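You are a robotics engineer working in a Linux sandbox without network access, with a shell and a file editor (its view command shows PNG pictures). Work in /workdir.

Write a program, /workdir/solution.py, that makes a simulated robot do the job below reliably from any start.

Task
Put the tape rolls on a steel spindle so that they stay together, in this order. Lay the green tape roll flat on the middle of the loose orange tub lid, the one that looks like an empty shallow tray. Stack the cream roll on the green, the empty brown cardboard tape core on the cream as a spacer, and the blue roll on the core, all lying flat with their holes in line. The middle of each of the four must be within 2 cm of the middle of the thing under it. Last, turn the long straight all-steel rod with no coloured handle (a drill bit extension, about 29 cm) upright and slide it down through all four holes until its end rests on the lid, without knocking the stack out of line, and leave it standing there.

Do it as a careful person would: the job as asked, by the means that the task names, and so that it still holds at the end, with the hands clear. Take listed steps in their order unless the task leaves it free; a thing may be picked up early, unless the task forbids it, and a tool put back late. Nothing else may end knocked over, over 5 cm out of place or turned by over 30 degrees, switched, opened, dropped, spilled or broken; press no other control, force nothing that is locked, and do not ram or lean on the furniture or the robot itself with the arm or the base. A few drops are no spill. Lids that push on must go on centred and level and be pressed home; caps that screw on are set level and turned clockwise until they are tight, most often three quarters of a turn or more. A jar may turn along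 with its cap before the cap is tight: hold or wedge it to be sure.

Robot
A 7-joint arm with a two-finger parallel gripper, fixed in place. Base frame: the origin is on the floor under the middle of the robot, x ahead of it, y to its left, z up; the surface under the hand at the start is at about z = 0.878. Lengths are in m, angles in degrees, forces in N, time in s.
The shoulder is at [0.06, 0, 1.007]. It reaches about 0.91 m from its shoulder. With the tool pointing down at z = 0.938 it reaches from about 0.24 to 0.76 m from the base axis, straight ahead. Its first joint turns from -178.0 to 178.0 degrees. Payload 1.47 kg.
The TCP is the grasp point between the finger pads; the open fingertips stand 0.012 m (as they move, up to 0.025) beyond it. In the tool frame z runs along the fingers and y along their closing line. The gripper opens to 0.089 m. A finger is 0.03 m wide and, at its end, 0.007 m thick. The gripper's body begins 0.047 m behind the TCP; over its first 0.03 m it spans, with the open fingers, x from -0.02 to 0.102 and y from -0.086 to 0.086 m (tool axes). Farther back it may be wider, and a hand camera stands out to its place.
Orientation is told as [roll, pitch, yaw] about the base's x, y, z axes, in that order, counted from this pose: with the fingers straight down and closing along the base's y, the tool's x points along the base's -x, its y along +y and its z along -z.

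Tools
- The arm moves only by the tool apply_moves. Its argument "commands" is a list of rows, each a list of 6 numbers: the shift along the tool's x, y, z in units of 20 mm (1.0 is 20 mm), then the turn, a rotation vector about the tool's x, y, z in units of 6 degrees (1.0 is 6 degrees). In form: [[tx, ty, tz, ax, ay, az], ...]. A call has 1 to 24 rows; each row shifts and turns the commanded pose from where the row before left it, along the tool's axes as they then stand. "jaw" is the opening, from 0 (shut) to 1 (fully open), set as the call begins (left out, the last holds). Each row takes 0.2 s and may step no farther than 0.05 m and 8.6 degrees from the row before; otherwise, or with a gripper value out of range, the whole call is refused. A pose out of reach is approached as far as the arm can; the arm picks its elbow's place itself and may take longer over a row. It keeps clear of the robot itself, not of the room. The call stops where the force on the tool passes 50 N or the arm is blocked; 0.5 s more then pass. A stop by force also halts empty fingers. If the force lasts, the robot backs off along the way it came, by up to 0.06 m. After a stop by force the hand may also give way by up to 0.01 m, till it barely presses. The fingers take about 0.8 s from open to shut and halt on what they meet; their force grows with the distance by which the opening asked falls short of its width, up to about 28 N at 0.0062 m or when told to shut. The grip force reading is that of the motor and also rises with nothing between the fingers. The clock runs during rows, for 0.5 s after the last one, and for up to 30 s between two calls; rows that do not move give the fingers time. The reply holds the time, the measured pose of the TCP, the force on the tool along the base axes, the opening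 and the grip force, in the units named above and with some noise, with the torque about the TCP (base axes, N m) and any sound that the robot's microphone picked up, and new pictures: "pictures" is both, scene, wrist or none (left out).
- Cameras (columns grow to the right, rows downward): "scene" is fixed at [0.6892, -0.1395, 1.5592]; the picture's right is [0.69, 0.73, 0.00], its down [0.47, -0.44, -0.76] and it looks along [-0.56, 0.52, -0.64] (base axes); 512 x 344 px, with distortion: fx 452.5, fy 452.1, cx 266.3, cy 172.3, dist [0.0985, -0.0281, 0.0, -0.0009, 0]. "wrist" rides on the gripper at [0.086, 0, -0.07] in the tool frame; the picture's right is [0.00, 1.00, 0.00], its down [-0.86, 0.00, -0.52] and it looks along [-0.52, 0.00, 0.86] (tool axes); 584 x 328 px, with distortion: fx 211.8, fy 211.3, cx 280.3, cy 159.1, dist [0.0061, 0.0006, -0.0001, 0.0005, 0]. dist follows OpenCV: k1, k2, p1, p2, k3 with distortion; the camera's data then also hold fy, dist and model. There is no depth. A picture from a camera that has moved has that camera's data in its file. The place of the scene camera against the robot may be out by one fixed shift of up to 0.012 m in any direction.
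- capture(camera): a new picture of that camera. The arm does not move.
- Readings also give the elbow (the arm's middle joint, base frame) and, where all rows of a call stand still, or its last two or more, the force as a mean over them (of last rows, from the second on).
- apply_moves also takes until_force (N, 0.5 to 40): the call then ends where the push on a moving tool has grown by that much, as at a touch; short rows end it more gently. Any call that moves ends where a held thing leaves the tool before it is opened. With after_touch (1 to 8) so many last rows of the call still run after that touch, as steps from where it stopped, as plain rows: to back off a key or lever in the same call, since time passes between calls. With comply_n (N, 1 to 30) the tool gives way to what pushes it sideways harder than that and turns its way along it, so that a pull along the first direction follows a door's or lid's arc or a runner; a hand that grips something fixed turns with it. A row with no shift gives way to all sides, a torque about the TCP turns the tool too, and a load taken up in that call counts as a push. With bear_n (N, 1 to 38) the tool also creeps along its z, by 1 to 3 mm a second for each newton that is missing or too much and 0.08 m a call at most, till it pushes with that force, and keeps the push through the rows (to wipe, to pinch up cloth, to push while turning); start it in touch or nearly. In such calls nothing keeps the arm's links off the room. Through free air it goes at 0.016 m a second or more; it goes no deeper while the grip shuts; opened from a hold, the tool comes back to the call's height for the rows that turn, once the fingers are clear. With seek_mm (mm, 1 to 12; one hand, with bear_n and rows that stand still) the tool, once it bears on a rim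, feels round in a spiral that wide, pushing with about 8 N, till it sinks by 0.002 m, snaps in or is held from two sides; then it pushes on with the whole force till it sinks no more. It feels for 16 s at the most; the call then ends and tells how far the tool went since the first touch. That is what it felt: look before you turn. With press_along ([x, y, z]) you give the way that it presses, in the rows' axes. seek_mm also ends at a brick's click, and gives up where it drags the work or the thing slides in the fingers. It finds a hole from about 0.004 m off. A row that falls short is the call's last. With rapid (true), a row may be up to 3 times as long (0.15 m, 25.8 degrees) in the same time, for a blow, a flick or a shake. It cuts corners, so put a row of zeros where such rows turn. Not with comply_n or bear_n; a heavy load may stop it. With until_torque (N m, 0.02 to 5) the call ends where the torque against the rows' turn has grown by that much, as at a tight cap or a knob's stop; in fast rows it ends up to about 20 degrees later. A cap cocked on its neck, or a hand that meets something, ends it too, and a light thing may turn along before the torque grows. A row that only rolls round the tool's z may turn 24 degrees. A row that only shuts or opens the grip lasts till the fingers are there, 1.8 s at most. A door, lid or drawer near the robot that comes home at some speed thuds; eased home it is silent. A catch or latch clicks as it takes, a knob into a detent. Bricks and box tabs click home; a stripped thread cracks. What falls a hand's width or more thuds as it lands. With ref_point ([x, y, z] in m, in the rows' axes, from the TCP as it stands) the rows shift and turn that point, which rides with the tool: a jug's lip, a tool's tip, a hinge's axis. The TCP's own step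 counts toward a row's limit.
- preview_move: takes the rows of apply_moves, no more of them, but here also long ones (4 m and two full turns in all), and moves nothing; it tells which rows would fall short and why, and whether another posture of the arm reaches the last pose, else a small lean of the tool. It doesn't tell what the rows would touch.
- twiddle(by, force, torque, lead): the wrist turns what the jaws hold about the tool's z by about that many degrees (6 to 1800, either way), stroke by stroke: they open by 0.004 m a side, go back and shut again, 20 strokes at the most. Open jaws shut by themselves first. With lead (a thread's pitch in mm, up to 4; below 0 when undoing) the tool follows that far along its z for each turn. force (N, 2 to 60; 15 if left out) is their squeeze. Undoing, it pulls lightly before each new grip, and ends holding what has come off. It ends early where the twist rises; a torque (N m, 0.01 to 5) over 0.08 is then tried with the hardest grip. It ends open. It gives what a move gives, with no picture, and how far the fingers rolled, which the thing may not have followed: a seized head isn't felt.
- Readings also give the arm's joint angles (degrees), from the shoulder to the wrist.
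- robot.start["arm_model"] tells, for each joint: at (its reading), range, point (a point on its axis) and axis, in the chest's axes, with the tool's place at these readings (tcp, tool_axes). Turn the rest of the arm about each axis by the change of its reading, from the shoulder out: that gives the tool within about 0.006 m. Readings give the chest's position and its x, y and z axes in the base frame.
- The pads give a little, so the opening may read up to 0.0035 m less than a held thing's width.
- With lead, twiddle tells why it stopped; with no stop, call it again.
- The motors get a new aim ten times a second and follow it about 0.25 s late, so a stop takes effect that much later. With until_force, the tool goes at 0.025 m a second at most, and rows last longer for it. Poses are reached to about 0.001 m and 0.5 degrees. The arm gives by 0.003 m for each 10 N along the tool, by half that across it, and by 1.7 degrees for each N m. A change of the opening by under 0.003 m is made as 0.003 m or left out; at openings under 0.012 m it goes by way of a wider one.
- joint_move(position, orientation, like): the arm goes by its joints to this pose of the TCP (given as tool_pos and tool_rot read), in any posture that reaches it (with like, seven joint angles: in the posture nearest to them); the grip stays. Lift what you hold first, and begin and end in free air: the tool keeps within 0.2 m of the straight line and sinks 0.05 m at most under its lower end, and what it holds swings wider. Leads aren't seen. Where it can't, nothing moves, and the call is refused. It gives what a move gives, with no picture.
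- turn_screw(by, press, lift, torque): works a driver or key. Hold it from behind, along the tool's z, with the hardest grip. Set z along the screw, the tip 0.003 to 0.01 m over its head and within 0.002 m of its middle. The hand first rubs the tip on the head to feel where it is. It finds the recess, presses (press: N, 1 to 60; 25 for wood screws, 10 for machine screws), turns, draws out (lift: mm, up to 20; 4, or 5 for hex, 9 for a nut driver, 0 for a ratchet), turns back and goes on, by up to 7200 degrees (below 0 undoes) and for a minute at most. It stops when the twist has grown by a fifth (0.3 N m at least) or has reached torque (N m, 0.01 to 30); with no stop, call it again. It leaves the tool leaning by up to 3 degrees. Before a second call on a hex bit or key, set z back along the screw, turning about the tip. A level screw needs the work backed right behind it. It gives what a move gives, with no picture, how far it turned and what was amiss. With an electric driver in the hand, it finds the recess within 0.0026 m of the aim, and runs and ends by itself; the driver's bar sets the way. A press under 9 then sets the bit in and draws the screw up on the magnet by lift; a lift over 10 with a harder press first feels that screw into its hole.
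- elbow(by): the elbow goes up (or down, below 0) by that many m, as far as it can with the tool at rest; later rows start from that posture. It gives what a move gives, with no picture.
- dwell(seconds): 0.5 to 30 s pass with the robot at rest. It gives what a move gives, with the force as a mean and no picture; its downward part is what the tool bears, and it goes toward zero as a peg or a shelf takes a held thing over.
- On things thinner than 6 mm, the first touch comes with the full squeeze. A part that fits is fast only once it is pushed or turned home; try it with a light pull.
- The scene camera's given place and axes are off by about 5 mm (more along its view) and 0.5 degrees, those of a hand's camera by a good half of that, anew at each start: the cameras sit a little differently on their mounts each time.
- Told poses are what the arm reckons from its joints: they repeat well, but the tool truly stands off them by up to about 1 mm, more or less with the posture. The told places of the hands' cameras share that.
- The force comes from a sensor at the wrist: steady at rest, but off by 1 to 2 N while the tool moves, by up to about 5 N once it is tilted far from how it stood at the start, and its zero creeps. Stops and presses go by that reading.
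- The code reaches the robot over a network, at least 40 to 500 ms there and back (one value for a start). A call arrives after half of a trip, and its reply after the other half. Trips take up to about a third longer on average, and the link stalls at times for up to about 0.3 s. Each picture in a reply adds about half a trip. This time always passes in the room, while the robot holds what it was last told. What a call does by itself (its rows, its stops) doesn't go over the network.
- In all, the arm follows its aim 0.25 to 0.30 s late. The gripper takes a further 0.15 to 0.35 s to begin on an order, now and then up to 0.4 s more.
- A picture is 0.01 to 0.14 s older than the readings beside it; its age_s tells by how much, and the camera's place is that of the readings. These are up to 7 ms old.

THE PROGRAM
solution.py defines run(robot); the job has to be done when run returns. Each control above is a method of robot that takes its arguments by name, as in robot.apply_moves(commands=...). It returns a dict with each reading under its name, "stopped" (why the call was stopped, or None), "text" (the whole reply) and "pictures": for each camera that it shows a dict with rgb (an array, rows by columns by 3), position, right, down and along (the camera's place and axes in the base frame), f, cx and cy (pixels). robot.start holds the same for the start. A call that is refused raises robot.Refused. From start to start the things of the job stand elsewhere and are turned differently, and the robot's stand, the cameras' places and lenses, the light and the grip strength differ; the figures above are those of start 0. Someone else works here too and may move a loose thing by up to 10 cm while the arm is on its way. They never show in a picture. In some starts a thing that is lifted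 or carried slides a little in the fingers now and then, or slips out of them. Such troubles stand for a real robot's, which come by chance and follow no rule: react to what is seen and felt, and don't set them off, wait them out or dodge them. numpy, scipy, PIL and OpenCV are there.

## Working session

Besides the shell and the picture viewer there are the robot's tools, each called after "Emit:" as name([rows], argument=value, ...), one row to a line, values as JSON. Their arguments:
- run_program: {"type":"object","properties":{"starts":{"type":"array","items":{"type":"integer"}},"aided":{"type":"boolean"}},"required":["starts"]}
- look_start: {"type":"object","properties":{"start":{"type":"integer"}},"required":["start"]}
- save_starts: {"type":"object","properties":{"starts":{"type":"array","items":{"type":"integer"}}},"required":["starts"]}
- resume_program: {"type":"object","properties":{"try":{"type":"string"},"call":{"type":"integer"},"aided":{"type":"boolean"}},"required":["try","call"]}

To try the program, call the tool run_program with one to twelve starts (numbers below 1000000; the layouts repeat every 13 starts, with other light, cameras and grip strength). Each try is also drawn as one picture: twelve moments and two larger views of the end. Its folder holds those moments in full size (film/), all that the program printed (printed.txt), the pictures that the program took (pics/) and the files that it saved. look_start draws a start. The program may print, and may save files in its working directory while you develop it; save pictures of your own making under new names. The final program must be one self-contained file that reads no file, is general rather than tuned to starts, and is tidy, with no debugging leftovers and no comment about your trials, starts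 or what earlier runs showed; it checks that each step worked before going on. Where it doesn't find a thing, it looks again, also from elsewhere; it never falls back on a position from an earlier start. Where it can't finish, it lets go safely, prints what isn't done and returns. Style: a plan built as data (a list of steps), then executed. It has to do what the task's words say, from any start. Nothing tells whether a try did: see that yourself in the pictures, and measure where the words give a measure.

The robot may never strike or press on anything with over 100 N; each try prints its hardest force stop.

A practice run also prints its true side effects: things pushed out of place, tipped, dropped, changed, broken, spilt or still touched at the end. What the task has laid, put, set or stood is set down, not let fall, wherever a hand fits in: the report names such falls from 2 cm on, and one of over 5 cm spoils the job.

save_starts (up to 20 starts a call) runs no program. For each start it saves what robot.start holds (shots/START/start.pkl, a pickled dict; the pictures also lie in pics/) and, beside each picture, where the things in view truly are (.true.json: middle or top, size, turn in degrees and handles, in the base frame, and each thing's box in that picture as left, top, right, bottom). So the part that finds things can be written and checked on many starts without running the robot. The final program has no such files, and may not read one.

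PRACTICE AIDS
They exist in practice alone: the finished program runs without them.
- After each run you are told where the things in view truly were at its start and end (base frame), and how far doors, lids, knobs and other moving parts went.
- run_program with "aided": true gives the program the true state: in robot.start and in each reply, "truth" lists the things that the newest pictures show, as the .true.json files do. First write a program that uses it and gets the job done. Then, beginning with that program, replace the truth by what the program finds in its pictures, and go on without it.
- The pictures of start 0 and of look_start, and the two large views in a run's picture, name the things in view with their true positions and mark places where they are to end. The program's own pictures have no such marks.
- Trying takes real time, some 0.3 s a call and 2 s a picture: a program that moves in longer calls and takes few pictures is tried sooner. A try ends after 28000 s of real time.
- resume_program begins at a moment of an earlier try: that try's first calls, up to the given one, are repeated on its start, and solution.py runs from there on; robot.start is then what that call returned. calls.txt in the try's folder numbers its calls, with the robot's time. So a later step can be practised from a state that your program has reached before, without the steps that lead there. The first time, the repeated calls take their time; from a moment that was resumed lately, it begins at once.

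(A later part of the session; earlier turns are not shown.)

Emit:
run_program(starts=[1,4,7,9,10,17,18,11], aided=true)

```text
start 1: the program ran to its end; ended at 35 s after 22 calls; force stops 0; side effects: none; picture: runs/005_start1/film.png
truly, at the start (base frame, m): tape roll middle [0.361, 0.205, 0.916], turned 45.0 degrees; tub lid middle [0.269, 0.325, 0.903], turned 135.0 degrees; tape roll middle [0.188, 0.44, 0.909], turned -140.0 degrees; spent tape roll middle [0.455, 0.313, 0.916], turned 45.0 degrees; tape roll middle [0.523, 0.467, 0.922], turned 45.0 degrees; drill bit extension middle [0.344, 0.484, 0.904], turned 22.0 degrees; water bottle cap middle [0.069, 0.494, 1.095], turned 65.0 degrees; nail set middle [0.605, 0.371, 0.905], turned -17.0 degrees; sandpaper pack middle [0.607, 0.03, 0.882], turned 43.0 degrees; spray bottle trigger middle [0.723, 0.167, 0.982], turned to -0.0 degrees (shut 0.0, open 24.0); water bottle middle [0.069, 0.494, 0.992], turned 65.0 degrees
truly, at the end (base frame, m): tape roll middle [0.361, 0.205, 0.916], turned 45.0 degrees; tub lid middle [0.269, 0.325, 0.903], turned 135.0 degrees; tape roll middle [0.188, 0.44, 0.909], turned -140.0 degrees; spent tape roll middle [0.455, 0.313, 0.916], turned 45.0 degrees; tape roll middle [0.523, 0.467, 0.922], turned 45.0 degrees; drill bit extension middle [0.344, 0.484, 0.904], turned 22.0 degrees; spare cabinet panel middle [0.434, 0.539, 0.888], turned 44.0 degrees; nail set middle [0.605, 0.371, 0.905], turned -17.0 degrees; small mixing paddle middle [0.154, 0.578, 0.909], turned -39.0 degrees; nut driver middle [0.622, 0.53, 0.908], turned 31.0 degrees; hose swivel middle [0.647, 0.435, 0.913], turned 25.0 degrees; water bottle middle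 [0.069, 0.494, 0.992], turned 65.0 degrees; water bottle cap middle [0.069, 0.494, 1.095], turned 65.0 degrees; spray wand middle [0.382, 0.748, 0.915], turned 13.0 degrees; spray gun extension middle [0.684, 0.543, 0.919], turned 33.0 degrees; pry bar middle [0.578, 0.674, 0.915], turned -27.0 degrees
truly, parts that move: spray bottle trigger turns from 0 (shut) to 24 (open) degrees: -0 at the start, -0 to -0 on the way, -0 at the end
.3722, 1.247] [0.0, 14.8, -41.3] F [0.1, -0.2, 0.0] w 0.0888 0.0 q [56, 5, -10, 65, 17, 110, -87]  
#4 move 5.8 [0.281, 0.3349, 1.2467] [0.0, 15.3, -41.3] F [0.1, -0.5, 0.3] w 0.0888 0.1 q [56, -6, -9, 78, 15, 108, -87]  
#5 photograph 6.7 [0.2813, 0.3351, 1.2468] [0.0, 15.3, -41.3] F [0.0, -0.2, 0.3] w 0.0888 0.0 q [56, -6, -9, 78, 15, 108, -87]  
#6 move 8.4 [0.3521, 0.3392, 1.2474] [0.0, 14.8, -41.3] F [0.1, -0.3, 0.2] w 0.0888 0.1 q [51, 6, -12, 63, 17, 113, -94]  
#7 photograph 9.3 [0.3516, 0.3392, 1.2474] [0.0, 14.7, -41.3] F [-0.2, 0.0, 0.0] w 0.0888 0.0 q [51, 6, -12, 63, 17, 112, -94]  
#8 swing_to 13.8 [0.397, 0.2997, 1.247] [-0.1, 15.0, 138.6] F [0.1, 0.0, -0.1] w 0.0888 0.0 q [61, 5, -11, 66, -15, 109, 86]  
#9 photograph 14.7 [0.3971, 0.2996, 1.247] [0.0, 15.0, 138.6] F [0.0, 0.2, -0.2] w 0.0888 0.0 q [61, 5, -11, 66, -15, 109, 86]  
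#10 move 16.1 [0.3633, 0.2618, 1.2475] [-0.1, 15.0, 138.7] F [0.2, 0.1, 0.2] w 0.0888 0.0 q [62, -6, -10, 78, -17, 108, 88]  
#11 photograph 17.1 [0.3638, 0.2621, 1.2473] [0.0, 14.9, 138.6] F [0.1, 0.1, 0.3] w 0.0888 0.1 q [62, -6, -10, 78, -17, 108, 88]  
#12 move 18.7 [0.3587, 0.3329, 1.2468] [0.0, 15.0, 138.7] F [0.0, 0.0, 0.2] w 0.0888 0.0 q [63, 6, -7, 64, -15, 112, 92]  
#13 photograph 19.7 [0.3588, 0.3328, 1.2465] [0.0, 14.9, 138.6] F [0.0, 0.0, -0.1] w 0.0888 0.2 q [63, 6, -7, 64, -15, 112, 92]  
#14 swing_to 21.6 [0.3173, 0.4733, 1.2197] [0.0, 25.2, -158.1] F [-0.1, -0.1, 0.4] w 0.0888 0.0 q [67, 2, 2, 81, -19, 81, 48]  
#15 move 23.7 [0.3175, 0.4739, 1.0642] [0.2, 24.8, -157.7] F [-0.3, -0.1, 0.4] w 0.0888 0.0 q [65, -2, 3, 110, -21, 56, 55]  
#16 photograph 24.6 [0.3174, 0.4739, 1.0646] [0.2, 24.8, -157.7] F [-0.3, 0.0, 0.5] w 0.0888 0.1 q [65, -2, 3, 110, -21, 56, 55]  
#17 move 26.9 [0.3671, 0.4267, 1.2195] [0.2, 24.7, -157.7] F [-0.2, -0.1, 0.2] w 0.0888 0.0 q [60, -3, 1, 86, -16, 78, 39]  
#18 swing_to 29.4 [0.3664, 0.4281, 1.2203] [0.2, -0.1, 111.9] F [0.1, 0.2, -0.1] w 0.0888 0.1 q [56, 27, -4, 36, 2, 117, 122]  
#19 move 31.8 [0.3675, 0.4281, 1.0241] [-0.4, 0.2, 111.9] F [0.1, 0.0, 0.1] w 0.04 0.0 q [58, 9, -3, 96, 0, 74, 122]  
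#20 photograph 32.7 [0.3674, 0.4282, 1.0241] [-0.4, 0.1, 111.9] F [0.2, -0.1, 0.1] w 0.04 0.1 q [58, 9, -3, 96, 0, 74, 122]  
#21 move 34.3 [0.3657, 0.4282, 0.964] [0.3, -0.1, 111.9] F [0.0, 0.1, 0.2] w 0.04 0.1 q [57, 11, -3, 104, 1, 65, 122]  
#22 photograph 35.2 [0.3659, 0.4283, 0.9645] [0.2, -0.1, 111.9] F [-0.1, 0.0, 0.1] w 0.04 0.1 q [57, 11, -3, 104, 1, 65, 122]

start 4: the program crashed; ended at 30 s after 17 calls; force stops 0; side effects: none; picture: runs/005_start4/film.png
truly, at the start (base frame, m): tape roll middle [0.431, 0.205, 0.916], turned 45.0 degrees; tub lid middle [0.339, 0.325, 0.903], turned 135.0 degrees; tape roll middle [0.219, 0.417, 0.909], turned 45.0 degrees; spent tape roll middle [0.542, 0.29, 0.916], turned -37.0 degrees; tape roll middle [0.594, 0.467, 0.922], turned 45.0 degrees; drill bit extension middle [0.415, 0.484, 0.904], turned 22.0 degrees; water bottle cap middle [0.14, 0.494, 1.095], turned 65.0 degrees; water bottle middle [0.14, 0.494, 0.992], turned 65.0 degrees; small mixing paddle middle [0.225, 0.578, 0.909], turned -39.0 degrees; half sandpaper sheet middle [0.081, 0.675, 0.975], its own corners [[0.082, 0.568, 0.975], [0.185, 0.704, 0.975], [0.081, 0.782, 0.976], [-0.022, 0.647, 0.975]], 100% lying open; spare cabinet panel middle [0.504, 0.539, 0.888], turned 44.0 degrees; patch compound tub middle [0.089, 0.682, 0.926], turned 49.0 degrees
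truly, at the end (base frame, m): tape roll middle [0.431, 0.205, 0.916], turned 45.0 degrees; tub lid middle [0.339, 0.325, 0.903], turned 135.0 degrees; tape roll middle [0.219, 0.417, 0.909], turned 45.0 degrees; spent tape roll middle [0.542, 0.29, 0.916], turned -37.0 degrees; tape roll middle [0.594, 0.467, 0.922], turned 45.0 degrees; drill bit extension middle [0.415, 0.484, 0.904], turned 22.0 degrees; spare cabinet panel middle [0.504, 0.539, 0.888], turned 44.0 degrees; water bottle middle [0.14, 0.494, 0.992], turned 65.0 degrees; nail set middle [0.675, 0.371, 0.905], turned -17.0 degrees; small mixing paddle middle [0.225, 0.578, 0.909], turned -39.0 degrees; hose swivel middle [0.718, 0.435, 0.913], turned 25.0 degrees; nut driver middle [0.693, 0.53, 0.908], turned 31.0 degrees; spray wand middle [0.453, 0.748, 0.915], turned 13.0 degrees
15.0, -45.9] F [-0.4, 0.3, 0.2] w 0.0889 0.1 q [41, 14, 1, 52, 16, 113, -86]  
#4 move 7.1 [0.3321, 0.3402, 1.2462] [-0.1, 15.2, -45.9] F [0.2, 0.0, -0.2] w 0.0889 0.1 q [41, 1, 1, 70, 16, 109, -87]  
#5 photograph 8.1 [0.3322, 0.3403, 1.2464] [-0.1, 15.2, -45.9] F [0.1, 0.1, 0.0] w 0.0889 0.1 q [41, 1, 1, 70, 16, 109, -87]  
#6 move 9.8 [0.4033, 0.3396, 1.2475] [0.2, 14.7, -45.8] F [-0.2, 0.2, 0.1] w 0.0889 0.0 q [37, 16, -1, 50, 16, 115, -91]  
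#7 photograph 10.8 [0.4029, 0.3397, 1.2475] [0.2, 14.7, -45.8] F [-0.1, 0.2, -0.1] w 0.0889 0.1 q [37, 16, -1, 50, 16, 115, -91]  
#8 swing_to 15.4 [0.4451, 0.2958, 1.2468] [0.1, 15.2, 134.0] F [0.1, -0.1, 0.2] w 0.0889 0.1 q [47, 14, -1, 53, -16, 113, 86]  
#9 photograph 16.5 [0.4451, 0.296, 1.2468] [0.1, 15.1, 134.1] F [0.1, 0.0, 0.2] w 0.0889 0.1 q [47, 14, -1, 53, -16, 113, 86]  
#10 move 18.0 [0.408, 0.2622, 1.2477] [0.0, 15.1, 134.1] F [0.2, -0.2, 0.0] w 0.0889 0.0 q [47, 1, -1, 69, -16, 109, 87]  
#11 photograph 19.0 [0.4087, 0.2623, 1.2474] [0.1, 15.1, 134.0] F [0.1, 0.2, 0.2] w 0.0889 0.0 q [47, 2, -1, 69, -16, 109, 87]  
#12 move 20.9 [0.4102, 0.3324, 1.2473] [-0.4, 14.8, 134.3] F [0.3, 0.2, 0.1] w 0.0889 0.1 q [51, 15, 2, 51, -17, 115, 91]  
#13 photograph 21.9 [0.4102, 0.332, 1.2475] [-0.4, 14.8, 134.3] F [0.2, 0.1, 0.2] w 0.0889 0.2 q [51, 15, 2, 51, -17, 115, 91]  
#14 swing_to 24.0 [0.3882, 0.4737, 1.2201] [0.1, 24.8, -157.8] F [0.0, -0.1, -0.1] w 0.0889 0.0 q [58, 8, 4, 72, -16, 80, 40]  
#15 move 26.1 [0.3895, 0.473, 1.0638] [0.0, 25.4, -158.1] F [-0.2, 0.2, 0.2] w 0.0889 0.1 q [56, 4, 4, 104, -20, 53, 48]  
#16 photograph 27.2 [0.3892, 0.4731, 1.0643] [0.0, 25.4, -158.1] F [-0.1, 0.0, 0.3] w 0.0889 0.0 q [56, 4, 4, 104, -20, 53, 48]  
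#17 move 29.5 [0.4391, 0.4284, 1.2194] [0.0, 25.3, -158.1] F [0.0, 0.1, 0.0] w 0.0889 0.1 q [51, 5, 3, 77, -14, 76, 33]  
Traceback (most recent call last):
  File "solution.py", line 608, in run
    try: _run(spy)
         ~~~~^^^^^
  File "solution.py", line 571, in run
    arm.swing_to(Pose(at_height(p,1.22),R)); arm.move(Pose(p+0.12*UP,R),opening=0.04); arm.photograph('wrist')
    ~~~~~~~~~~~~^^^^^^^^^^^^^^^^^^^^^^^^^^^
  File "solution.py", line 536, in swing_to
    raise Trouble("a pose is out of reach")
<run_path>.Trouble: a pose is out of reach

start 7: the program ran to its end; ended at 34 s after 22 calls; force stops 0; side effects: none; picture: runs/005_start7/film.png
truly, at the start (base frame, m): tape roll middle [0.396, 0.099, 0.916], turned 45.0 degrees; tub lid middle [0.304, 0.219, 0.903], turned 135.0 degrees; tape roll middle [0.206, 0.317, 0.909], turned -133.0 degrees; spent tape roll middle [0.49, 0.207, 0.916], turned 45.0 degrees; tape roll middle [0.559, 0.361, 0.922], turned 45.0 degrees; drill bit extension middle [0.38, 0.378, 0.904], turned 22.0 degrees; water bottle cap middle [0.104, 0.388, 1.095], turned 65.0 degrees; water bottle middle [0.104, 0.388, 0.992], turned 65.0 degrees
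truly, at the end (base frame, m): tape roll middle [0.396, 0.099, 0.916], turned 45.0 degrees; tub lid middle [0.304, 0.219, 0.903], turned 135.0 degrees; tape roll middle [0.206, 0.317, 0.909], turned -133.0 degrees; spent tape roll middle [0.49, 0.207, 0.916], turned 45.0 degrees; tape roll middle [0.559, 0.361, 0.922], turned 45.0 degrees; drill bit extension middle [0.38, 0.378, 0.904], turned 22.0 degrees; spare cabinet panel middle [0.469, 0.433, 0.888], turned 44.0 degrees; nail set middle [0.64, 0.265, 0.905], turned -17.0 degrees; small mixing paddle middle [0.189, 0.472, 0.909], turned -39.0 degrees; nut driver middle [0.658, 0.424, 0.908], turned 31.0 degrees; hose swivel middle [0.682, 0.329, 0.913], turned 25.0 degrees; water bottle middle [0.104, 0.388, 0.992], turned 65.0 degrees; water bottle cap middle [0.104, 0.388, 1.095], turned 65.0 degrees; spray wand middle [0.418, 0.642, 0.915], turned 13.0 degrees; spray gun extension middle [0.719, 0.437, 0.919], turned 33.0 degrees; pry bar middle [0.613, 0.568, 0.915], turned -27.0 degrees
474] [0.0, 14.9, -54.3] F [-0.1, -0.2, 0.0] w 0.0888 0.0 q [35, -6, -1, 78, 16, 108, -87]  
#4 move 5.3 [0.3093, 0.2453, 1.2464] [-0.1, 14.9, -54.8] F [0.1, -0.1, 0.1] w 0.0888 0.1 q [34, -16, -1, 88, 15, 108, -87]  
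#5 photograph 6.1 [0.3097, 0.2451, 1.2465] [-0.2, 14.9, -54.8] F [0.1, -0.1, 0.1] w 0.0888 0.1 q [34, -16, -1, 88, 15, 108, -87]  
#6 move 7.7 [0.3796, 0.2338, 1.2473] [0.1, 15.4, -54.7] F [0.3, 0.0, 0.3] w 0.0888 0.0 q [32, -6, -6, 77, 16, 110, -94]  
#7 photograph 8.6 [0.3791, 0.234, 1.2474] [0.1, 15.3, -54.6] F [0.2, 0.0, 0.2] w 0.0888 0.1 q [32, -6, -6, 77, 16, 110, -94]  
#8 swing_to 13.1 [0.4142, 0.185, 1.2473] [-0.1, 15.0, 125.5] F [0.3, 0.0, 0.5] w 0.0888 0.1 q [34, -7, 3, 78, -15, 108, 87]  
#9 photograph 13.9 [0.4144, 0.1851, 1.2471] [-0.1, 15.0, 125.6] F [0.1, 0.1, 0.1] w 0.0888 0.1 q [34, -7, 3, 78, -15, 108, 87]  
#10 move 15.3 [0.3737, 0.1568, 1.2467] [-0.1, 15.0, 125.6] F [-0.1, 0.0, 0.1] w 0.0888 0.0 q [39, -16, 0, 88, -16, 108, 88]  
#11 photograph 16.2 [0.374, 0.1557, 1.2471] [-0.1, 15.0, 125.6] F [0.0, -0.1, 0.3] w 0.0888 0.0 q [38, -16, 0, 88, -16, 108, 88]  
#12 move 17.7 [0.3856, 0.2272, 1.2469] [0.0, 15.0, 125.1] F [0.1, -0.1, 0.3] w 0.0888 0.1 q [40, -5, 5, 76, -15, 110, 94]  
#13 photograph 18.6 [0.3856, 0.2265, 1.2467] [0.0, 15.0, 125.1] F [0.0, 0.0, 0.3] w 0.0888 0.1 q [40, -5, 4, 76, -15, 110, 94]  
#14 swing_to 20.7 [0.3537, 0.3671, 1.2201] [-0.2, 25.0, -158.0] F [0.0, -0.1, 0.3] w 0.0888 0.1 q [55, -14, 3, 98, -14, 76, 36]  
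#15 move 22.8 [0.3539, 0.3672, 1.0637] [0.2, 24.9, -157.9] F [0.1, 0.2, 0.4] w 0.0888 0.1 q [55, -17, 2, 126, -17, 52, 43]  
#16 photograph 23.6 [0.3539, 0.3674, 1.0637] [0.3, 24.8, -157.9] F [-0.1, 0.0, 0.2] w 0.0888 0.0 q [55, -17, 2, 126, -17, 52, 43]  
#17 move 25.9 [0.4026, 0.3211, 1.2198] [0.2, 25.0, -157.9] F [-0.4, -0.2, 0.3] w 0.0888 0.1 q [52, -16, -3, 100, -12, 74, 28]  
#18 swing_to 28.4 [0.4029, 0.3226, 1.22] [0.1, -0.2, 111.8] F [0.0, 0.0, 0.3] w 0.0888 0.0 q [44, 8, -1, 65, 0, 107, 111]  
#19 move 30.7 [0.4024, 0.3212, 1.0238] [-0.1, 0.0, 111.9] F [-0.2, 0.0, 0.3] w 0.0399 0.0 q [43, -2, 0, 110, 0, 72, 111]  
#20 photograph 31.6 [0.4023, 0.3213, 1.0241] [-0.2, 0.0, 112.0] F [-0.1, 0.0, 0.2] w 0.0399 0.0 q [43, -2, 0, 110, 0, 72, 111]  
#21 move 33.3 [0.4029, 0.3227, 0.9637] [0.0, 0.1, 112.2] F [-0.1, 0.0, 0.1] w 0.0399 0.0 q [42, 0, 1, 117, 0, 63, 111]  
#22 photograph 34.1 [0.4029, 0.3227, 0.9638] [0.0, 0.1, 112.2] F [0.0, 0.0, 0.2] w 0.0399 0.0 q [42, 0, 1, 117, 0, 63, 111]

start 9: the program ran to its end; ended at 33 s after 22 calls; force stops 0; side effects: none; picture: runs/005_start9/film.png
truly, at the start (base frame, m): tape roll middle [0.325, 0.17, 0.916], turned 45.0 degrees; tub lid middle [0.204, 0.272, 0.903], turned -34.0 degrees; tape roll middle [0.113, 0.382, 0.909], turned 45.0 degrees; spent tape roll middle [0.419, 0.277, 0.916], turned 45.0 degrees; tape roll middle [0.488, 0.431, 0.922], turned 45.0 degrees; drill bit extension middle [0.309, 0.448, 0.904], turned 22.0 degrees; spray bottle trigger middle [0.687, 0.131, 0.982], turned to -0.0 degrees (shut 0.0, open 24.0); sandpaper pack middle [0.571, -0.006, 0.882], turned 43.0 degrees; nail set middle [0.569, 0.336, 0.905], turned -17.0 degrees; sandpaper scrap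 middle [0.653, -0.161, 0.879], its own corners [[0.654, -0.208, 0.878], [0.7, -0.162, 0.878], [0.651, -0.113, 0.878], [0.605, -0.159, 0.878]], 100% lying open; spray bottle middle [0.72, 0.14, 0.887], turned -165.0 degrees; hose swivel middle [0.612, 0.399, 0.913], turned 25.0 degrees
truly, at the end (base frame, m): tape roll middle [0.325, 0.17, 0.916], turned 45.0 degrees; tub lid middle [0.204, 0.272, 0.903], turned -34.0 degrees; tape roll middle [0.113, 0.382, 0.909], turned 45.0 degrees; spent tape roll middle [0.419, 0.277, 0.916], turned 45.0 degrees; tape roll middle [0.488, 0.431, 0.922], turned 45.0 degrees; drill bit extension middle [0.309, 0.448, 0.904], turned 22.0 degrees; spare cabinet panel middle [0.398, 0.504, 0.888], turned 44.0 degrees; nail set middle [0.569, 0.336, 0.905], turned -17.0 degrees; small mixing paddle middle [0.119, 0.542, 0.909], turned -39.0 degrees; nut driver middle [0.587, 0.495, 0.908], turned 31.0 degrees; water bottle middle [0.034, 0.458, 0.992], turned 65.0 degrees; water bottle cap middle [0.033, 0.459, 1.095], turned 65.0 degrees; spray wand middle [0.347, 0.713, 0.915], turned 13.0 degrees; pry bar middle [0.542, 0.638, 0.915], turned -27.0 degrees; patch compound tub middle [-0.018, 0.647, 0.926], turned 49.0 degrees; half sandpaper sheet middle [-0.025, 0.64, 0.975], its own corners [[-0.024, 0.533, 0.975], [0.078, 0.669, 0.975], [-0.025, 0.747, 0.976], [-0.128, 0.611, 0.975]], 100% lying open
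truly, parts that move: spray bottle trigger turns from 0 (shut) to 24 (open) degrees: -0 at the start, -0 to -0 on the way, -0 at the end
, 15.1, -38.8] F [-0.2, -0.2, 0.0] w 0.0888 0.2 q [47, -9, 1, 81, 16, 108, -88]  
#4 move 6.1 [0.2269, 0.296, 1.2468] [-0.1, 15.1, -38.9] F [-0.2, -0.4, 0.3] w 0.0888 0.0 q [47, -18, 1, 89, 16, 109, -88]  
#5 photograph 6.9 [0.2268, 0.296, 1.247] [-0.1, 15.1, -38.8] F [-0.2, 0.0, 0.2] w 0.0888 0.1 q [47, -18, 1, 89, 16, 109, -88]  
#6 move 8.3 [0.2962, 0.3035, 1.2481] [0.3, 14.8, -38.7] F [-0.3, -0.2, 0.2] w 0.0888 0.0 q [45, -8, -3, 79, 15, 110, -94]  
#7 photograph 9.2 [0.2963, 0.3034, 1.2479] [0.4, 14.7, -38.7] F [-0.2, -0.1, 0.1] w 0.0888 0.1 q [45, -8, -2, 79, 15, 110, -94]  
#8 swing_to 13.6 [0.3433, 0.2659, 1.2475] [0.0, 15.2, 141.2] F [0.0, -0.2, 0.0] w 0.0888 0.1 q [48, -9, 5, 81, -15, 108, 87]  
#9 photograph 14.4 [0.3435, 0.266, 1.2472] [0.1, 15.2, 141.3] F [0.0, -0.1, 0.0] w 0.0888 0.0 q [48, -9, 5, 81, -15, 108, 87]  
#10 move 15.6 [0.3122, 0.2272, 1.2468] [-0.3, 14.9, 141.2] F [0.1, 0.2, -0.2] w 0.0888 0.0 q [51, -18, 2, 90, -15, 108, 87]  
#11 photograph 16.4 [0.3124, 0.2269, 1.2471] [-0.3, 14.9, 141.2] F [0.0, 0.0, -0.1] w 0.0888 0.1 q [51, -18, 2, 90, -15, 108, 87]  
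#12 move 17.9 [0.3036, 0.2981, 1.2464] [0.5, 14.9, 141.4] F [-0.1, -0.2, -0.1] w 0.0888 0.0 q [52, -7, 8, 78, -15, 111, 94]  
#13 photograph 18.7 [0.3037, 0.2977, 1.2465] [0.5, 14.9, 141.4] F [0.1, -0.1, -0.1] w 0.0888 0.1 q [52, -7, 8, 79, -15, 111, 94]  
#14 swing_to 20.4 [0.2828, 0.4375, 1.2199] [-0.1, 25.0, -157.8] F [0.2, 0.1, -0.1] w 0.0888 0.1 q [67, -8, 4, 91, -18, 80, 50]  
#15 move 22.5 [0.2826, 0.4367, 1.0641] [0.1, 24.9, -158.2] F [-0.3, 0.1, -0.1] w 0.0888 0.0 q [65, -11, 5, 119, -21, 56, 58]  
#16 photograph 23.4 [0.2826, 0.437, 1.0646] [0.0, 24.9, -158.2] F [-0.1, 0.1, 0.0] w 0.0888 0.1 q [65, -11, 5, 119, -21, 56, 57]  
#17 move 25.4 [0.3314, 0.3924, 1.2195] [0.0, 24.8, -158.2] F [-0.1, 0.2, -0.6] w 0.0888 0.1 q [65, -12, -2, 95, -17, 78, 42]  
#18 swing_to 27.8 [0.3315, 0.3923, 1.2199] [0.0, 0.0, 112.1] F [0.1, -0.2, -0.2] w 0.0888 0.1 q [57, 9, -2, 63, 0, 108, 123]  
#19 move 30.0 [0.3311, 0.3925, 1.0234] [0.3, 0.2, 112.1] F [0.0, -0.1, 0.1] w 0.0404 0.0 q [56, 0, -1, 108, 0, 73, 123]  
#20 photograph 30.8 [0.3313, 0.3925, 1.0239] [0.2, 0.1, 112.1] F [0.0, -0.1, 0.1] w 0.0404 0.1 q [56, 0, -1, 108, 0, 73, 123]  
#21 move 32.1 [0.3316, 0.3926, 0.9635] [-0.3, -0.2, 112.0] F [-0.1, 0.2, 0.0] w 0.0404 0.0 q [56, 2, 0, 116, 0, 62, 123]  
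#22 photograph 32.9 [0.3314, 0.3926, 0.9643] [-0.3, -0.2, 112.1] F [0.0, 0.3, 0.1] w 0.0404 0.0 q [56, 1, 0, 116, 0, 62, 123]

start 10: the program ran to its end; ended at 33 s after 22 calls; force stops 0; side effects: none; picture: runs/005_start10/film.png
truly, at the start (base frame, m): tape roll middle [0.431, 0.134, 0.916], turned 45.0 degrees; tub lid middle [0.307, 0.204, 0.903], turned -44.0 degrees; tape roll middle [0.219, 0.347, 0.909], turned 45.0 degrees; spent tape roll middle [0.525, 0.242, 0.916], turned 45.0 degrees; tape roll middle [0.594, 0.396, 0.922], turned 45.0 degrees; drill bit extension middle [0.415, 0.413, 0.904], turned 22.0 degrees; water bottle cap middle [0.139, 0.423, 1.095], turned 65.0 degrees; water bottle middle [0.14, 0.423, 0.992], turned 65.0 degrees; small mixing paddle middle [0.225, 0.507, 0.909], turned -39.0 degrees; half sandpaper sheet middle [0.081, 0.605, 0.975], its own corners [[0.082, 0.498, 0.975], [0.184, 0.633, 0.975], [0.081, 0.712, 0.976], [-0.022, 0.576, 0.975]], 100% lying open; patch compound tub middle [0.088, 0.612, 0.926], turned 49.0 degrees; spare cabinet panel middle [0.504, 0.469, 0.888], turned 44.0 degrees
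truly, at the end (base frame, m): tape roll middle [0.431, 0.134, 0.916], turned 45.0 degrees; tub lid middle [0.307, 0.204, 0.903], turned -44.0 degrees; tape roll middle [0.219, 0.347, 0.909], turned 45.0 degrees; spent tape roll middle [0.525, 0.242, 0.916], turned 45.0 degrees; tape roll middle [0.594, 0.396, 0.922], turned 45.0 degrees; drill bit extension middle [0.415, 0.413, 0.904], turned 22.0 degrees; spare cabinet panel middle [0.504, 0.469, 0.888], turned 44.0 degrees; nail set middle [0.675, 0.301, 0.905], turned -17.0 degrees; small mixing paddle middle [0.225, 0.507, 0.909], turned -39.0 degrees; nut driver middle [0.693, 0.46, 0.908], turned 31.0 degrees; hose swivel middle [0.718, 0.364, 0.913], turned 25.0 degrees; water bottle middle [0.14, 0.423, 0.992], turned 65.0 degrees; spray wand middle [0.453, 0.678, 0.915], turned 13.0 degrees; spray gun extension middle [0.754, 0.472, 0.919], turned 33.0 degrees; pry bar middle [0.648, 0.603, 0.915], turned -27.0 degrees; patch compound tub middle [0.088, 0.612, 0.926], turned 49.0 degrees
, 0.3085, 1.2474] [0.0, 15.0, -52.5] F [0.3, 0.3, 0.1] w 0.0888 0.0 q [48, 2, -13, 68, 16, 109, -87]  
#4 move 6.2 [0.3321, 0.2788, 1.2462] [0.1, 15.1, -52.5] F [0.2, 0.4, -0.1] w 0.0888 0.0 q [49, -9, -11, 81, 14, 107, -86]  
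#5 photograph 7.0 [0.3326, 0.2788, 1.2464] [0.0, 15.1, -52.5] F [0.2, 0.4, -0.1] w 0.0888 0.0 q [49, -9, -11, 81, 14, 107, -86]  
#6 move 8.4 [0.4036, 0.2686, 1.247] [0.0, 15.0, -53.0] F [0.1, -0.1, 0.0] w 0.0888 0.0 q [44, 3, -16, 67, 17, 112, -93]  
#7 photograph 9.2 [0.4032, 0.2687, 1.247] [0.1, 15.0, -52.9] F [0.1, 0.0, 0.0] w 0.0888 0.2 q [44, 3, -16, 67, 17, 112, -93]  
#8 swing_to 13.7 [0.4396, 0.2213, 1.2469] [0.0, 14.9, 127.3] F [0.1, 0.2, 0.3] w 0.0888 0.1 q [50, 2, -11, 69, -15, 109, 87]  
#9 photograph 14.5 [0.4399, 0.2214, 1.2468] [0.0, 14.8, 127.4] F [0.2, 0.0, 0.1] w 0.0888 0.2 q [50, 2, -11, 69, -15, 109, 86]  
#10 move 15.8 [0.4, 0.1909, 1.247] [-0.1, 15.4, 127.4] F [0.4, 0.6, -0.2] w 0.0888 0.2 q [51, -9, -9, 80, -18, 108, 89]  
#11 photograph 16.5 [0.4004, 0.1907, 1.2473] [-0.1, 15.4, 127.3] F [0.4, 0.5, 0.0] w 0.0888 0.1 q [51, -9, -9, 80, -18, 108, 89]  
#12 move 18.0 [0.4092, 0.2614, 1.2467] [0.1, 14.9, 127.4] F [0.0, 0.0, -0.2] w 0.0888 0.1 q [52, 3, -7, 67, -15, 112, 93]  
#13 photograph 18.8 [0.4092, 0.2612, 1.2471] [0.0, 14.8, 127.4] F [0.2, 0.0, 0.0] w 0.0888 0.0 q [52, 3, -7, 67, -15, 112, 93]  
#14 swing_to 20.7 [0.3884, 0.403, 1.2203] [0.1, 24.9, -158.0] F [0.1, -0.4, 0.3] w 0.0888 0.1 q [56, -5, 1, 88, -14, 76, 36]  
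#15 move 22.7 [0.3888, 0.402, 1.0638] [-0.2, 25.2, -157.8] F [0.2, 0.1, 0.3] w 0.0888 0.1 q [54, -8, 1, 118, -17, 50, 42]  
#16 photograph 23.5 [0.3888, 0.4019, 1.0638] [-0.2, 25.2, -157.8] F [0.3, 0.1, 0.3] w 0.0888 0.1 q [54, -8, 1, 118, -17, 50, 42]  
#17 move 25.5 [0.4378, 0.3565, 1.2204] [-0.2, 25.2, -157.8] F [0.4, 0.1, -0.2] w 0.0888 0.1 q [50, -6, -2, 91, -11, 73, 27]  
#18 swing_to 27.9 [0.4373, 0.3572, 1.2194] [0.1, 0.2, 112.0] F [0.2, 0.2, -0.2] w 0.0888 0.0 q [47, 23, -6, 43, 2, 114, 110]  
#19 move 30.1 [0.4376, 0.3584, 1.0245] [-0.2, 0.0, 112.0] F [0.2, 0.4, 0.2] w 0.0396 0.0 q [42, 8, 1, 98, 0, 74, 112]  
#20 photograph 30.9 [0.4376, 0.3585, 1.0247] [-0.2, 0.0, 112.0] F [0.1, 0.3, 0.1] w 0.0396 0.1 q [43, 8, 1, 98, 0, 74, 112]  
#21 move 32.3 [0.4378, 0.3572, 0.9633] [0.2, -0.4, 112.0] F [0.0, 0.1, 0.0] w 0.0392 0.0 q [42, 10, 1, 106, 0, 65, 111]  
#22 photograph 33.1 [0.4378, 0.3572, 0.9638] [0.1, -0.4, 112.0] F [0.1, 0.1, -0.2] w 0.0396 0.1 q [42, 10, 1, 106, 0, 65, 111]

start 17: the program crashed; ended at 30 s after 17 calls; force stops 0; side effects: none; picture: runs/005_start17/film.png
truly, at the start (base frame, m): tape roll middle [0.431, 0.205, 0.916], turned 45.0 degrees; tub lid middle [0.339, 0.325, 0.903], turned 135.0 degrees; tape roll middle [0.219, 0.417, 0.909], turned 45.0 degrees; spent tape roll middle [0.542, 0.29, 0.916], turned -37.0 degrees; tape roll middle [0.594, 0.467, 0.922], turned 45.0 degrees; drill bit extension middle [0.415, 0.484, 0.904], turned 22.0 degrees; water bottle cap middle [0.14, 0.494, 1.095], turned 65.0 degrees; water bottle middle [0.14, 0.494, 0.992], turned 65.0 degrees; small mixing paddle middle [0.225, 0.578, 0.909], turned -39.0 degrees; half sandpaper sheet middle [0.081, 0.675, 0.975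], its own corners [[0.082, 0.568, 0.975], [0.185, 0.704, 0.975], [0.081, 0.782, 0.976], [-0.022, 0.647, 0.975]], 100% lying open; patch compound tub middle [0.089, 0.682, 0.926], turned 49.0 degrees
truly, at the end (base frame, m): tape roll middle [0.431, 0.205, 0.916], turned 45.0 degrees; tub lid middle [0.339, 0.325, 0.903], turned 135.0 degrees; tape roll middle [0.219, 0.417, 0.909], turned 45.0 degrees; spent tape roll middle [0.542, 0.29, 0.916], turned -37.0 degrees; tape roll middle [0.594, 0.467, 0.922], turned 45.0 degrees; drill bit extension middle [0.415, 0.484, 0.904], turned 22.0 degrees; water bottle cap middle [0.14, 0.494, 1.095], turned 65.0 degrees; spare cabinet panel middle [0.504, 0.539, 0.888], turned 44.0 degrees; water bottle middle [0.14, 0.494, 0.992], turned 65.0 degrees; nail set middle [0.675, 0.371, 0.905], turned -17.0 degrees; small mixing paddle middle [0.225, 0.578, 0.909], turned -39.0 degrees; hose swivel middle [0.718, 0.435, 0.913], turned 25.0 degrees; nut driver middle [0.693, 0.53, 0.908], turned 31.0 degrees; spray wand middle [0.453, 0.748, 0.915], turned 13.0 degrees
 F [0.3, -0.4, -0.5] w 0.0888 0.0 q [41, 14, 2, 53, 16, 113, -86]  
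#4 move 5.9 [0.3318, 0.3405, 1.2468] [0.1, 15.0, -46.2] F [0.9, -0.2, -0.3] w 0.0888 0.0 q [40, 1, 2, 70, 16, 109, -86]  
#5 photograph 7.0 [0.332, 0.3408, 1.2469] [0.0, 15.0, -46.2] F [0.8, -0.4, -0.2] w 0.0888 0.2 q [40, 1, 2, 70, 16, 109, -86]  
#6 move 8.9 [0.4023, 0.3398, 1.2477] [0.1, 15.0, -45.6] F [0.6, -0.5, -0.6] w 0.0888 0.1 q [36, 16, 0, 50, 16, 116, -91]  
#7 photograph 10.0 [0.4023, 0.3398, 1.2477] [0.1, 15.0, -45.6] F [0.5, -0.3, -0.5] w 0.0888 0.1 q [36, 16, 0, 50, 16, 115, -91]  
#8 swing_to 14.8 [0.4449, 0.2968, 1.247] [0.1, 15.1, 134.1] F [-0.5, 0.0, 0.3] w 0.0888 0.0 q [48, 14, -2, 53, -16, 113, 85]  
#9 photograph 16.0 [0.445, 0.2968, 1.2471] [0.0, 15.0, 134.2] F [-0.5, -0.1, 0.1] w 0.0888 0.1 q [48, 14, -2, 53, -16, 113, 85]  
#10 move 17.6 [0.4087, 0.2611, 1.2476] [0.0, 15.1, 134.2] F [-0.6, -0.3, 0.2] w 0.0888 0.2 q [48, 1, -1, 70, -16, 109, 87]  
#11 photograph 18.7 [0.409, 0.2613, 1.2476] [0.0, 15.0, 134.2] F [-0.4, -0.4, 0.3] w 0.0888 0.0 q [48, 1, -1, 70, -16, 109, 87]  
#12 move 20.6 [0.4094, 0.3327, 1.2471] [0.1, 15.0, 134.2] F [-0.5, -0.4, 0.4] w 0.0888 0.0 q [51, 16, 1, 50, -17, 116, 91]  
#13 photograph 21.7 [0.4096, 0.3323, 1.2471] [0.0, 15.0, 134.2] F [-0.4, -0.3, 0.5] w 0.0888 0.2 q [51, 16, 1, 50, -17, 115, 91]  
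#14 swing_to 24.0 [0.3884, 0.4737, 1.2199] [0.1, 25.0, -158.2] F [-0.8, -1.6, 0.6] w 0.0888 0.1 q [59, 8, 3, 72, -17, 80, 40]  
#15 move 26.3 [0.3889, 0.4736, 1.0639] [0.1, 25.0, -157.8] F [-0.5, -1.2, 0.7] w 0.0888 0.1 q [57, 4, 4, 104, -19, 54, 47]  
#16 photograph 27.5 [0.3887, 0.4737, 1.0644] [0.1, 25.0, -157.8] F [-0.5, -1.2, 0.7] w 0.0888 0.1 q [57, 4, 4, 104, -19, 54, 47]  
#17 move 30.0 [0.4382, 0.4272, 1.2193] [0.0, 24.9, -157.8] F [-0.9, -1.2, 0.7] w 0.0888 0.0 q [52, 5, 2, 77, -13, 76, 32]  
Traceback (most recent call last):
  File "solution.py", line 608, in run
    try: _run(spy)
         ~~~~^^^^^
  File "solution.py", line 571, in run
    arm.swing_to(Pose(at_height(p,1.22),R)); arm.move(Pose(p+0.12*UP,R),opening=0.04); arm.photograph('wrist')
    ~~~~~~~~~~~~^^^^^^^^^^^^^^^^^^^^^^^^^^^
  File "solution.py", line 536, in swing_to
    raise Trouble("a pose is out of reach")
<run_path>.Trouble: a pose is out of reach

start 18: the program crashed; ended at 30 s after 17 calls; force stops 0; side effects: none; picture: runs/005_start18/film.png
truly, at the start (base frame, m): tape roll middle [0.431, 0.205, 0.916], turned 45.0 degrees; tub lid middle [0.339, 0.325, 0.903], turned 135.0 degrees; tape roll middle [0.219, 0.417, 0.909], turned 45.0 degrees; spent tape roll middle [0.56, 0.29, 0.916], turned -151.0 degrees; tape roll middle [0.594, 0.467, 0.922], turned 45.0 degrees; drill bit extension middle [0.415, 0.484, 0.904], turned 22.0 degrees; sandpaper pack middle [0.677, 0.03, 0.882], turned 43.0 degrees
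truly, at the end (base frame, m): tape roll middle [0.431, 0.205, 0.916], turned 45.0 degrees; tub lid middle [0.339, 0.325, 0.903], turned 135.0 degrees; tape roll middle [0.219, 0.417, 0.909], turned 45.0 degrees; spent tape roll middle [0.56, 0.29, 0.916], turned -151.0 degrees; tape roll middle [0.594, 0.467, 0.922], turned 45.0 degrees; drill bit extension middle [0.415, 0.484, 0.904], turned 22.0 degrees; water bottle cap middle [0.14, 0.494, 1.095], turned 65.0 degrees; spare cabinet panel middle [0.504, 0.539, 0.888], turned 44.0 degrees; water bottle middle [0.14, 0.494, 0.992], turned 65.0 degrees; nail set middle [0.675, 0.371, 0.905], turned -17.0 degrees; small mixing paddle middle [0.225, 0.578, 0.909], turned -39.0 degrees; hose swivel middle [0.718, 0.435, 0.913], turned 25.0 degrees; nut driver middle [0.693, 0.53, 0.908], turned 31.0 degrees; spray wand middle [0.453, 0.748, 0.915], turned 13.0 degrees
, -46.1] F [0.0, -0.3, 0.1] w 0.0888 0.1 q [37, 14, 7, 53, 14, 113, -84]  
#4 move 9.2 [0.3325, 0.3407, 1.2465] [0.1, 15.1, -46.0] F [-0.4, 0.1, -0.3] w 0.0888 0.1 q [36, 1, 6, 70, 16, 109, -87]  
#5 photograph 10.2 [0.3328, 0.3409, 1.2466] [0.1, 15.1, -46.0] F [-0.8, -0.1, 0.0] w 0.0888 0.1 q [36, 1, 6, 70, 16, 109, -87]  
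#6 move 11.7 [0.4023, 0.34, 1.2482] [0.2, 15.1, -45.4] F [-0.4, -0.4, 0.0] w 0.0888 0.1 q [33, 16, 5, 50, 15, 115, -91]  
#7 photograph 12.6 [0.4027, 0.3399, 1.248] [0.2, 15.1, -45.4] F [0.0, -0.4, 0.3] w 0.0888 0.1 q [33, 16, 5, 50, 15, 115, -91]  
#8 swing_to 17.1 [0.4447, 0.2963, 1.2473] [-0.1, 15.1, 134.2] F [0.0, 0.2, 0.4] w 0.0888 0.0 q [48, 14, -3, 53, -16, 112, 85]  
#9 photograph 18.0 [0.4446, 0.2965, 1.2473] [-0.1, 15.1, 134.3] F [0.1, 0.1, 0.1] w 0.0888 0.1 q [48, 14, -3, 53, -16, 112, 85]  
#10 move 19.4 [0.4085, 0.2616, 1.2471] [0.0, 15.2, 133.8] F [-0.2, -0.1, 0.5] w 0.0888 0.1 q [49, 1, -3, 70, -16, 109, 87]  
#11 photograph 20.3 [0.409, 0.2617, 1.247] [0.0, 15.1, 133.8] F [-0.3, 0.0, 0.3] w 0.0888 0.1 q [49, 1, -3, 70, -16, 109, 87]  
#12 move 22.0 [0.4095, 0.3329, 1.2472] [0.1, 14.6, 134.3] F [-0.5, 0.1, 0.1] w 0.0888 0.1 q [52, 16, 0, 50, -16, 116, 91]  
#13 photograph 22.9 [0.4096, 0.3325, 1.2473] [0.1, 14.6, 134.2] F [-0.3, 0.2, 0.1] w 0.0888 0.1 q [52, 16, 0, 50, -16, 116, 91]  
#14 swing_to 24.9 [0.3887, 0.4736, 1.2198] [0.1, 25.0, -157.9] F [0.4, 0.4, -0.1] w 0.0888 0.1 q [60, 8, 2, 73, -16, 80, 40]  
#15 move 27.0 [0.3888, 0.4736, 1.0644] [0.0, 25.0, -158.0] F [0.4, -0.1, 0.5] w 0.0888 0.0 q [58, 4, 2, 104, -19, 54, 47]  
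#16 photograph 27.9 [0.3889, 0.4735, 1.0644] [0.0, 25.0, -158.0] F [0.4, -0.2, 0.4] w 0.0888 0.1 q [58, 4, 2, 104, -19, 54, 47]  
#17 move 30.1 [0.4372, 0.4279, 1.2193] [0.0, 24.9, -158.0] F [-0.1, -0.4, 0.5] w 0.0888 0.1 q [53, 5, 0, 77, -13, 76, 32]  
Traceback (most recent call last):
  File "solution.py", line 608, in run
    try: _run(spy)
         ~~~~^^^^^
  File "solution.py", line 571, in run
    arm.swing_to(Pose(at_height(p,1.22),R)); arm.move(Pose(p+0.12*UP,R),opening=0.04); arm.photograph('wrist')
    ~~~~~~~~~~~~^^^^^^^^^^^^^^^^^^^^^^^^^^^
  File "solution.py", line 536, in swing_to
    raise Trouble("a pose is out of reach")
<run_path>.Trouble: a pose is out of reach

start 11: the program ran to its end; ended at 35 s after 22 calls; force stops 0; side effects: none; picture: runs/005_start11/film.png
truly, at the start (base frame, m): tape roll middle [0.396, 0.17, 0.916], turned 45.0 degrees; tub lid middle [0.304, 0.29, 0.903], turned 135.0 degrees; tape roll middle [0.162, 0.34, 0.909], turned -54.0 degrees; spent tape roll middle [0.49, 0.277, 0.916], turned 45.0 degrees; tape roll middle [0.559, 0.431, 0.922], turned 45.0 degrees; drill bit extension middle [0.38, 0.448, 0.904], turned 22.0 degrees; water bottle cap middle [0.104, 0.459, 1.095], turned 65.0 degrees; water bottle middle [0.104, 0.458, 0.992], turned 65.0 degrees; small mixing paddle middle [0.189, 0.542, 0.909], turned -39.0 degrees; half sandpaper sheet middle [0.046, 0.64, 0.975], its own corners [[0.047, 0.533, 0.975], [0.149, 0.669, 0.975], [0.045, 0.747, 0.976], [-0.057, 0.611, 0.975]], 100% lying open; patch compound tub middle [0.053, 0.647, 0.926], turned 49.0 degrees
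truly, at the end (base frame, m): tape roll middle [0.396, 0.17, 0.916], turned 45.0 degrees; tub lid middle [0.304, 0.29, 0.903], turned 135.0 degrees; tape roll middle [0.162, 0.34, 0.909], turned -54.0 degrees; spent tape roll middle [0.49, 0.277, 0.916], turned 45.0 degrees; tape roll middle [0.559, 0.431, 0.922], turned 45.0 degrees; drill bit extension middle [0.38, 0.448, 0.904], turned 22.0 degrees; spare cabinet panel middle [0.469, 0.504, 0.888], turned 44.0 degrees; nail set middle [0.64, 0.336, 0.905], turned -17.0 degrees; small mixing paddle middle [0.189, 0.542, 0.909], turned -39.0 degrees; nut driver middle [0.658, 0.495, 0.908], turned 31.0 degrees; hose swivel middle [0.682, 0.399, 0.913], turned 25.0 degrees; water bottle middle [0.104, 0.458, 0.992], turned 65.0 degrees; spray wand middle [0.418, 0.713, 0.915], turned 13.0 degrees; spray gun extension middle [0.719, 0.507, 0.919], turned 33.0 degrees; pry bar middle [0.613, 0.638, 0.915], turned -27.0 degrees; spray tip pack middle [0.785, 0.58, 0.912], turned 41.0 degrees
.1] F [0.0, 0.2, -0.4] w 0.0888 0.1 q [54, -1, -11, 72, 16, 109, -87]  
#4 move 6.3 [0.286, 0.3045, 1.2468] [0.0, 15.0, -45.1] F [-0.3, 0.3, -0.2] w 0.0888 0.1 q [55, -11, -10, 83, 14, 107, -86]  
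#5 photograph 7.2 [0.2864, 0.3045, 1.2471] [0.0, 15.0, -45.2] F [-0.3, 0.4, -0.1] w 0.0888 0.0 q [55, -11, -10, 83, 14, 107, -86]  
#6 move 8.7 [0.3574, 0.3042, 1.2474] [0.1, 15.0, -44.7] F [0.0, 0.5, -0.1] w 0.0888 0.0 q [50, 1, -15, 70, 16, 111, -94]  
#7 photograph 9.6 [0.3569, 0.3043, 1.2472] [0.0, 15.0, -44.7] F [-0.1, 0.7, -0.3] w 0.0888 0.1 q [50, 1, -15, 70, 16, 111, -94]  
#8 swing_to 14.0 [0.3994, 0.2611, 1.2473] [0.2, 15.0, 135.2] F [-0.4, 0.3, -0.2] w 0.0888 0.2 q [52, 0, -5, 71, -16, 109, 87]  
#9 photograph 14.9 [0.3993, 0.2611, 1.2473] [0.2, 15.0, 135.3] F [-0.4, 0.3, -0.4] w 0.0888 0.0 q [52, 0, -5, 71, -16, 109, 87]  
#10 move 16.2 [0.3638, 0.2275, 1.2459] [-0.4, 15.0, 134.6] F [0.0, 0.1, -0.7] w 0.0888 0.0 q [45, -11, 2, 83, -15, 107, 88]  
#11 photograph 17.1 [0.3641, 0.2274, 1.2463] [-0.3, 15.0, 134.6] F [-0.2, 0.1, -0.7] w 0.0888 0.1 q [45, -11, 2, 83, -15, 108, 88]  
#12 move 18.7 [0.3638, 0.2964, 1.2479] [0.1, 15.0, 135.1] F [-0.2, 0.1, -0.6] w 0.0888 0.0 q [48, 1, 6, 69, -16, 112, 93]  
#13 photograph 19.5 [0.3639, 0.2961, 1.2476] [0.2, 14.9, 135.1] F [0.0, -0.2, -0.5] w 0.0888 0.1 q [48, 1, 6, 70, -16, 111, 93]  
#14 swing_to 21.5 [0.3533, 0.4375, 1.2199] [0.0, 24.9, -158.0] F [-0.3, -0.6, 0.1] w 0.0888 0.1 q [51, -2, 12, 85, -16, 78, 42]  
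#15 move 23.6 [0.3541, 0.4378, 1.0638] [0.1, 24.9, -158.0] F [-1.1, -0.1, 0.3] w 0.0888 0.1 q [49, -6, 12, 114, -18, 53, 48]  
#16 photograph 24.4 [0.3542, 0.4377, 1.0642] [0.0, 24.9, -158.0] F [-0.7, -0.2, 0.3] w 0.0888 0.0 q [49, -6, 12, 114, -18, 53, 48]  
#17 move 26.5 [0.402, 0.3915, 1.2208] [-0.1, 25.0, -158.1] F [-0.4, 0.1, 0.3] w 0.0888 0.1 q [46, -5, 8, 89, -13, 75, 33]  
#18 swing_to 29.0 [0.4029, 0.3933, 1.2193] [0.2, 0.0, 111.8] F [-0.2, 0.1, -0.8] w 0.0888 0.0 q [47, 24, 4, 42, -2, 115, 118]  
#19 move 31.3 [0.4031, 0.3917, 1.0254] [-0.1, -0.1, 111.9] F [-0.4, 0.5, 0.3] w 0.0396 0.0 q [44, 8, 5, 97, -1, 74, 117]  
#20 photograph 32.1 [0.4029, 0.3917, 1.025] [-0.1, -0.1, 111.9] F [-0.1, 0.3, 0.0] w 0.0396 0.1 q [45, 8, 5, 98, -1, 74, 117]  
#21 move 33.7 [0.4026, 0.3917, 0.9634] [0.0, -0.1, 112.4] F [0.1, 0.0, -0.1] w 0.0396 0.0 q [44, 10, 5, 106, -1, 65, 117]  
#22 photograph 34.5 [0.4027, 0.3915, 0.9638] [0.0, -0.1, 112.4] F [0.0, 0.1, -0.1] w 0.0396 0.0 q [44, 10, 5, 106, -1, 65, 117]
```

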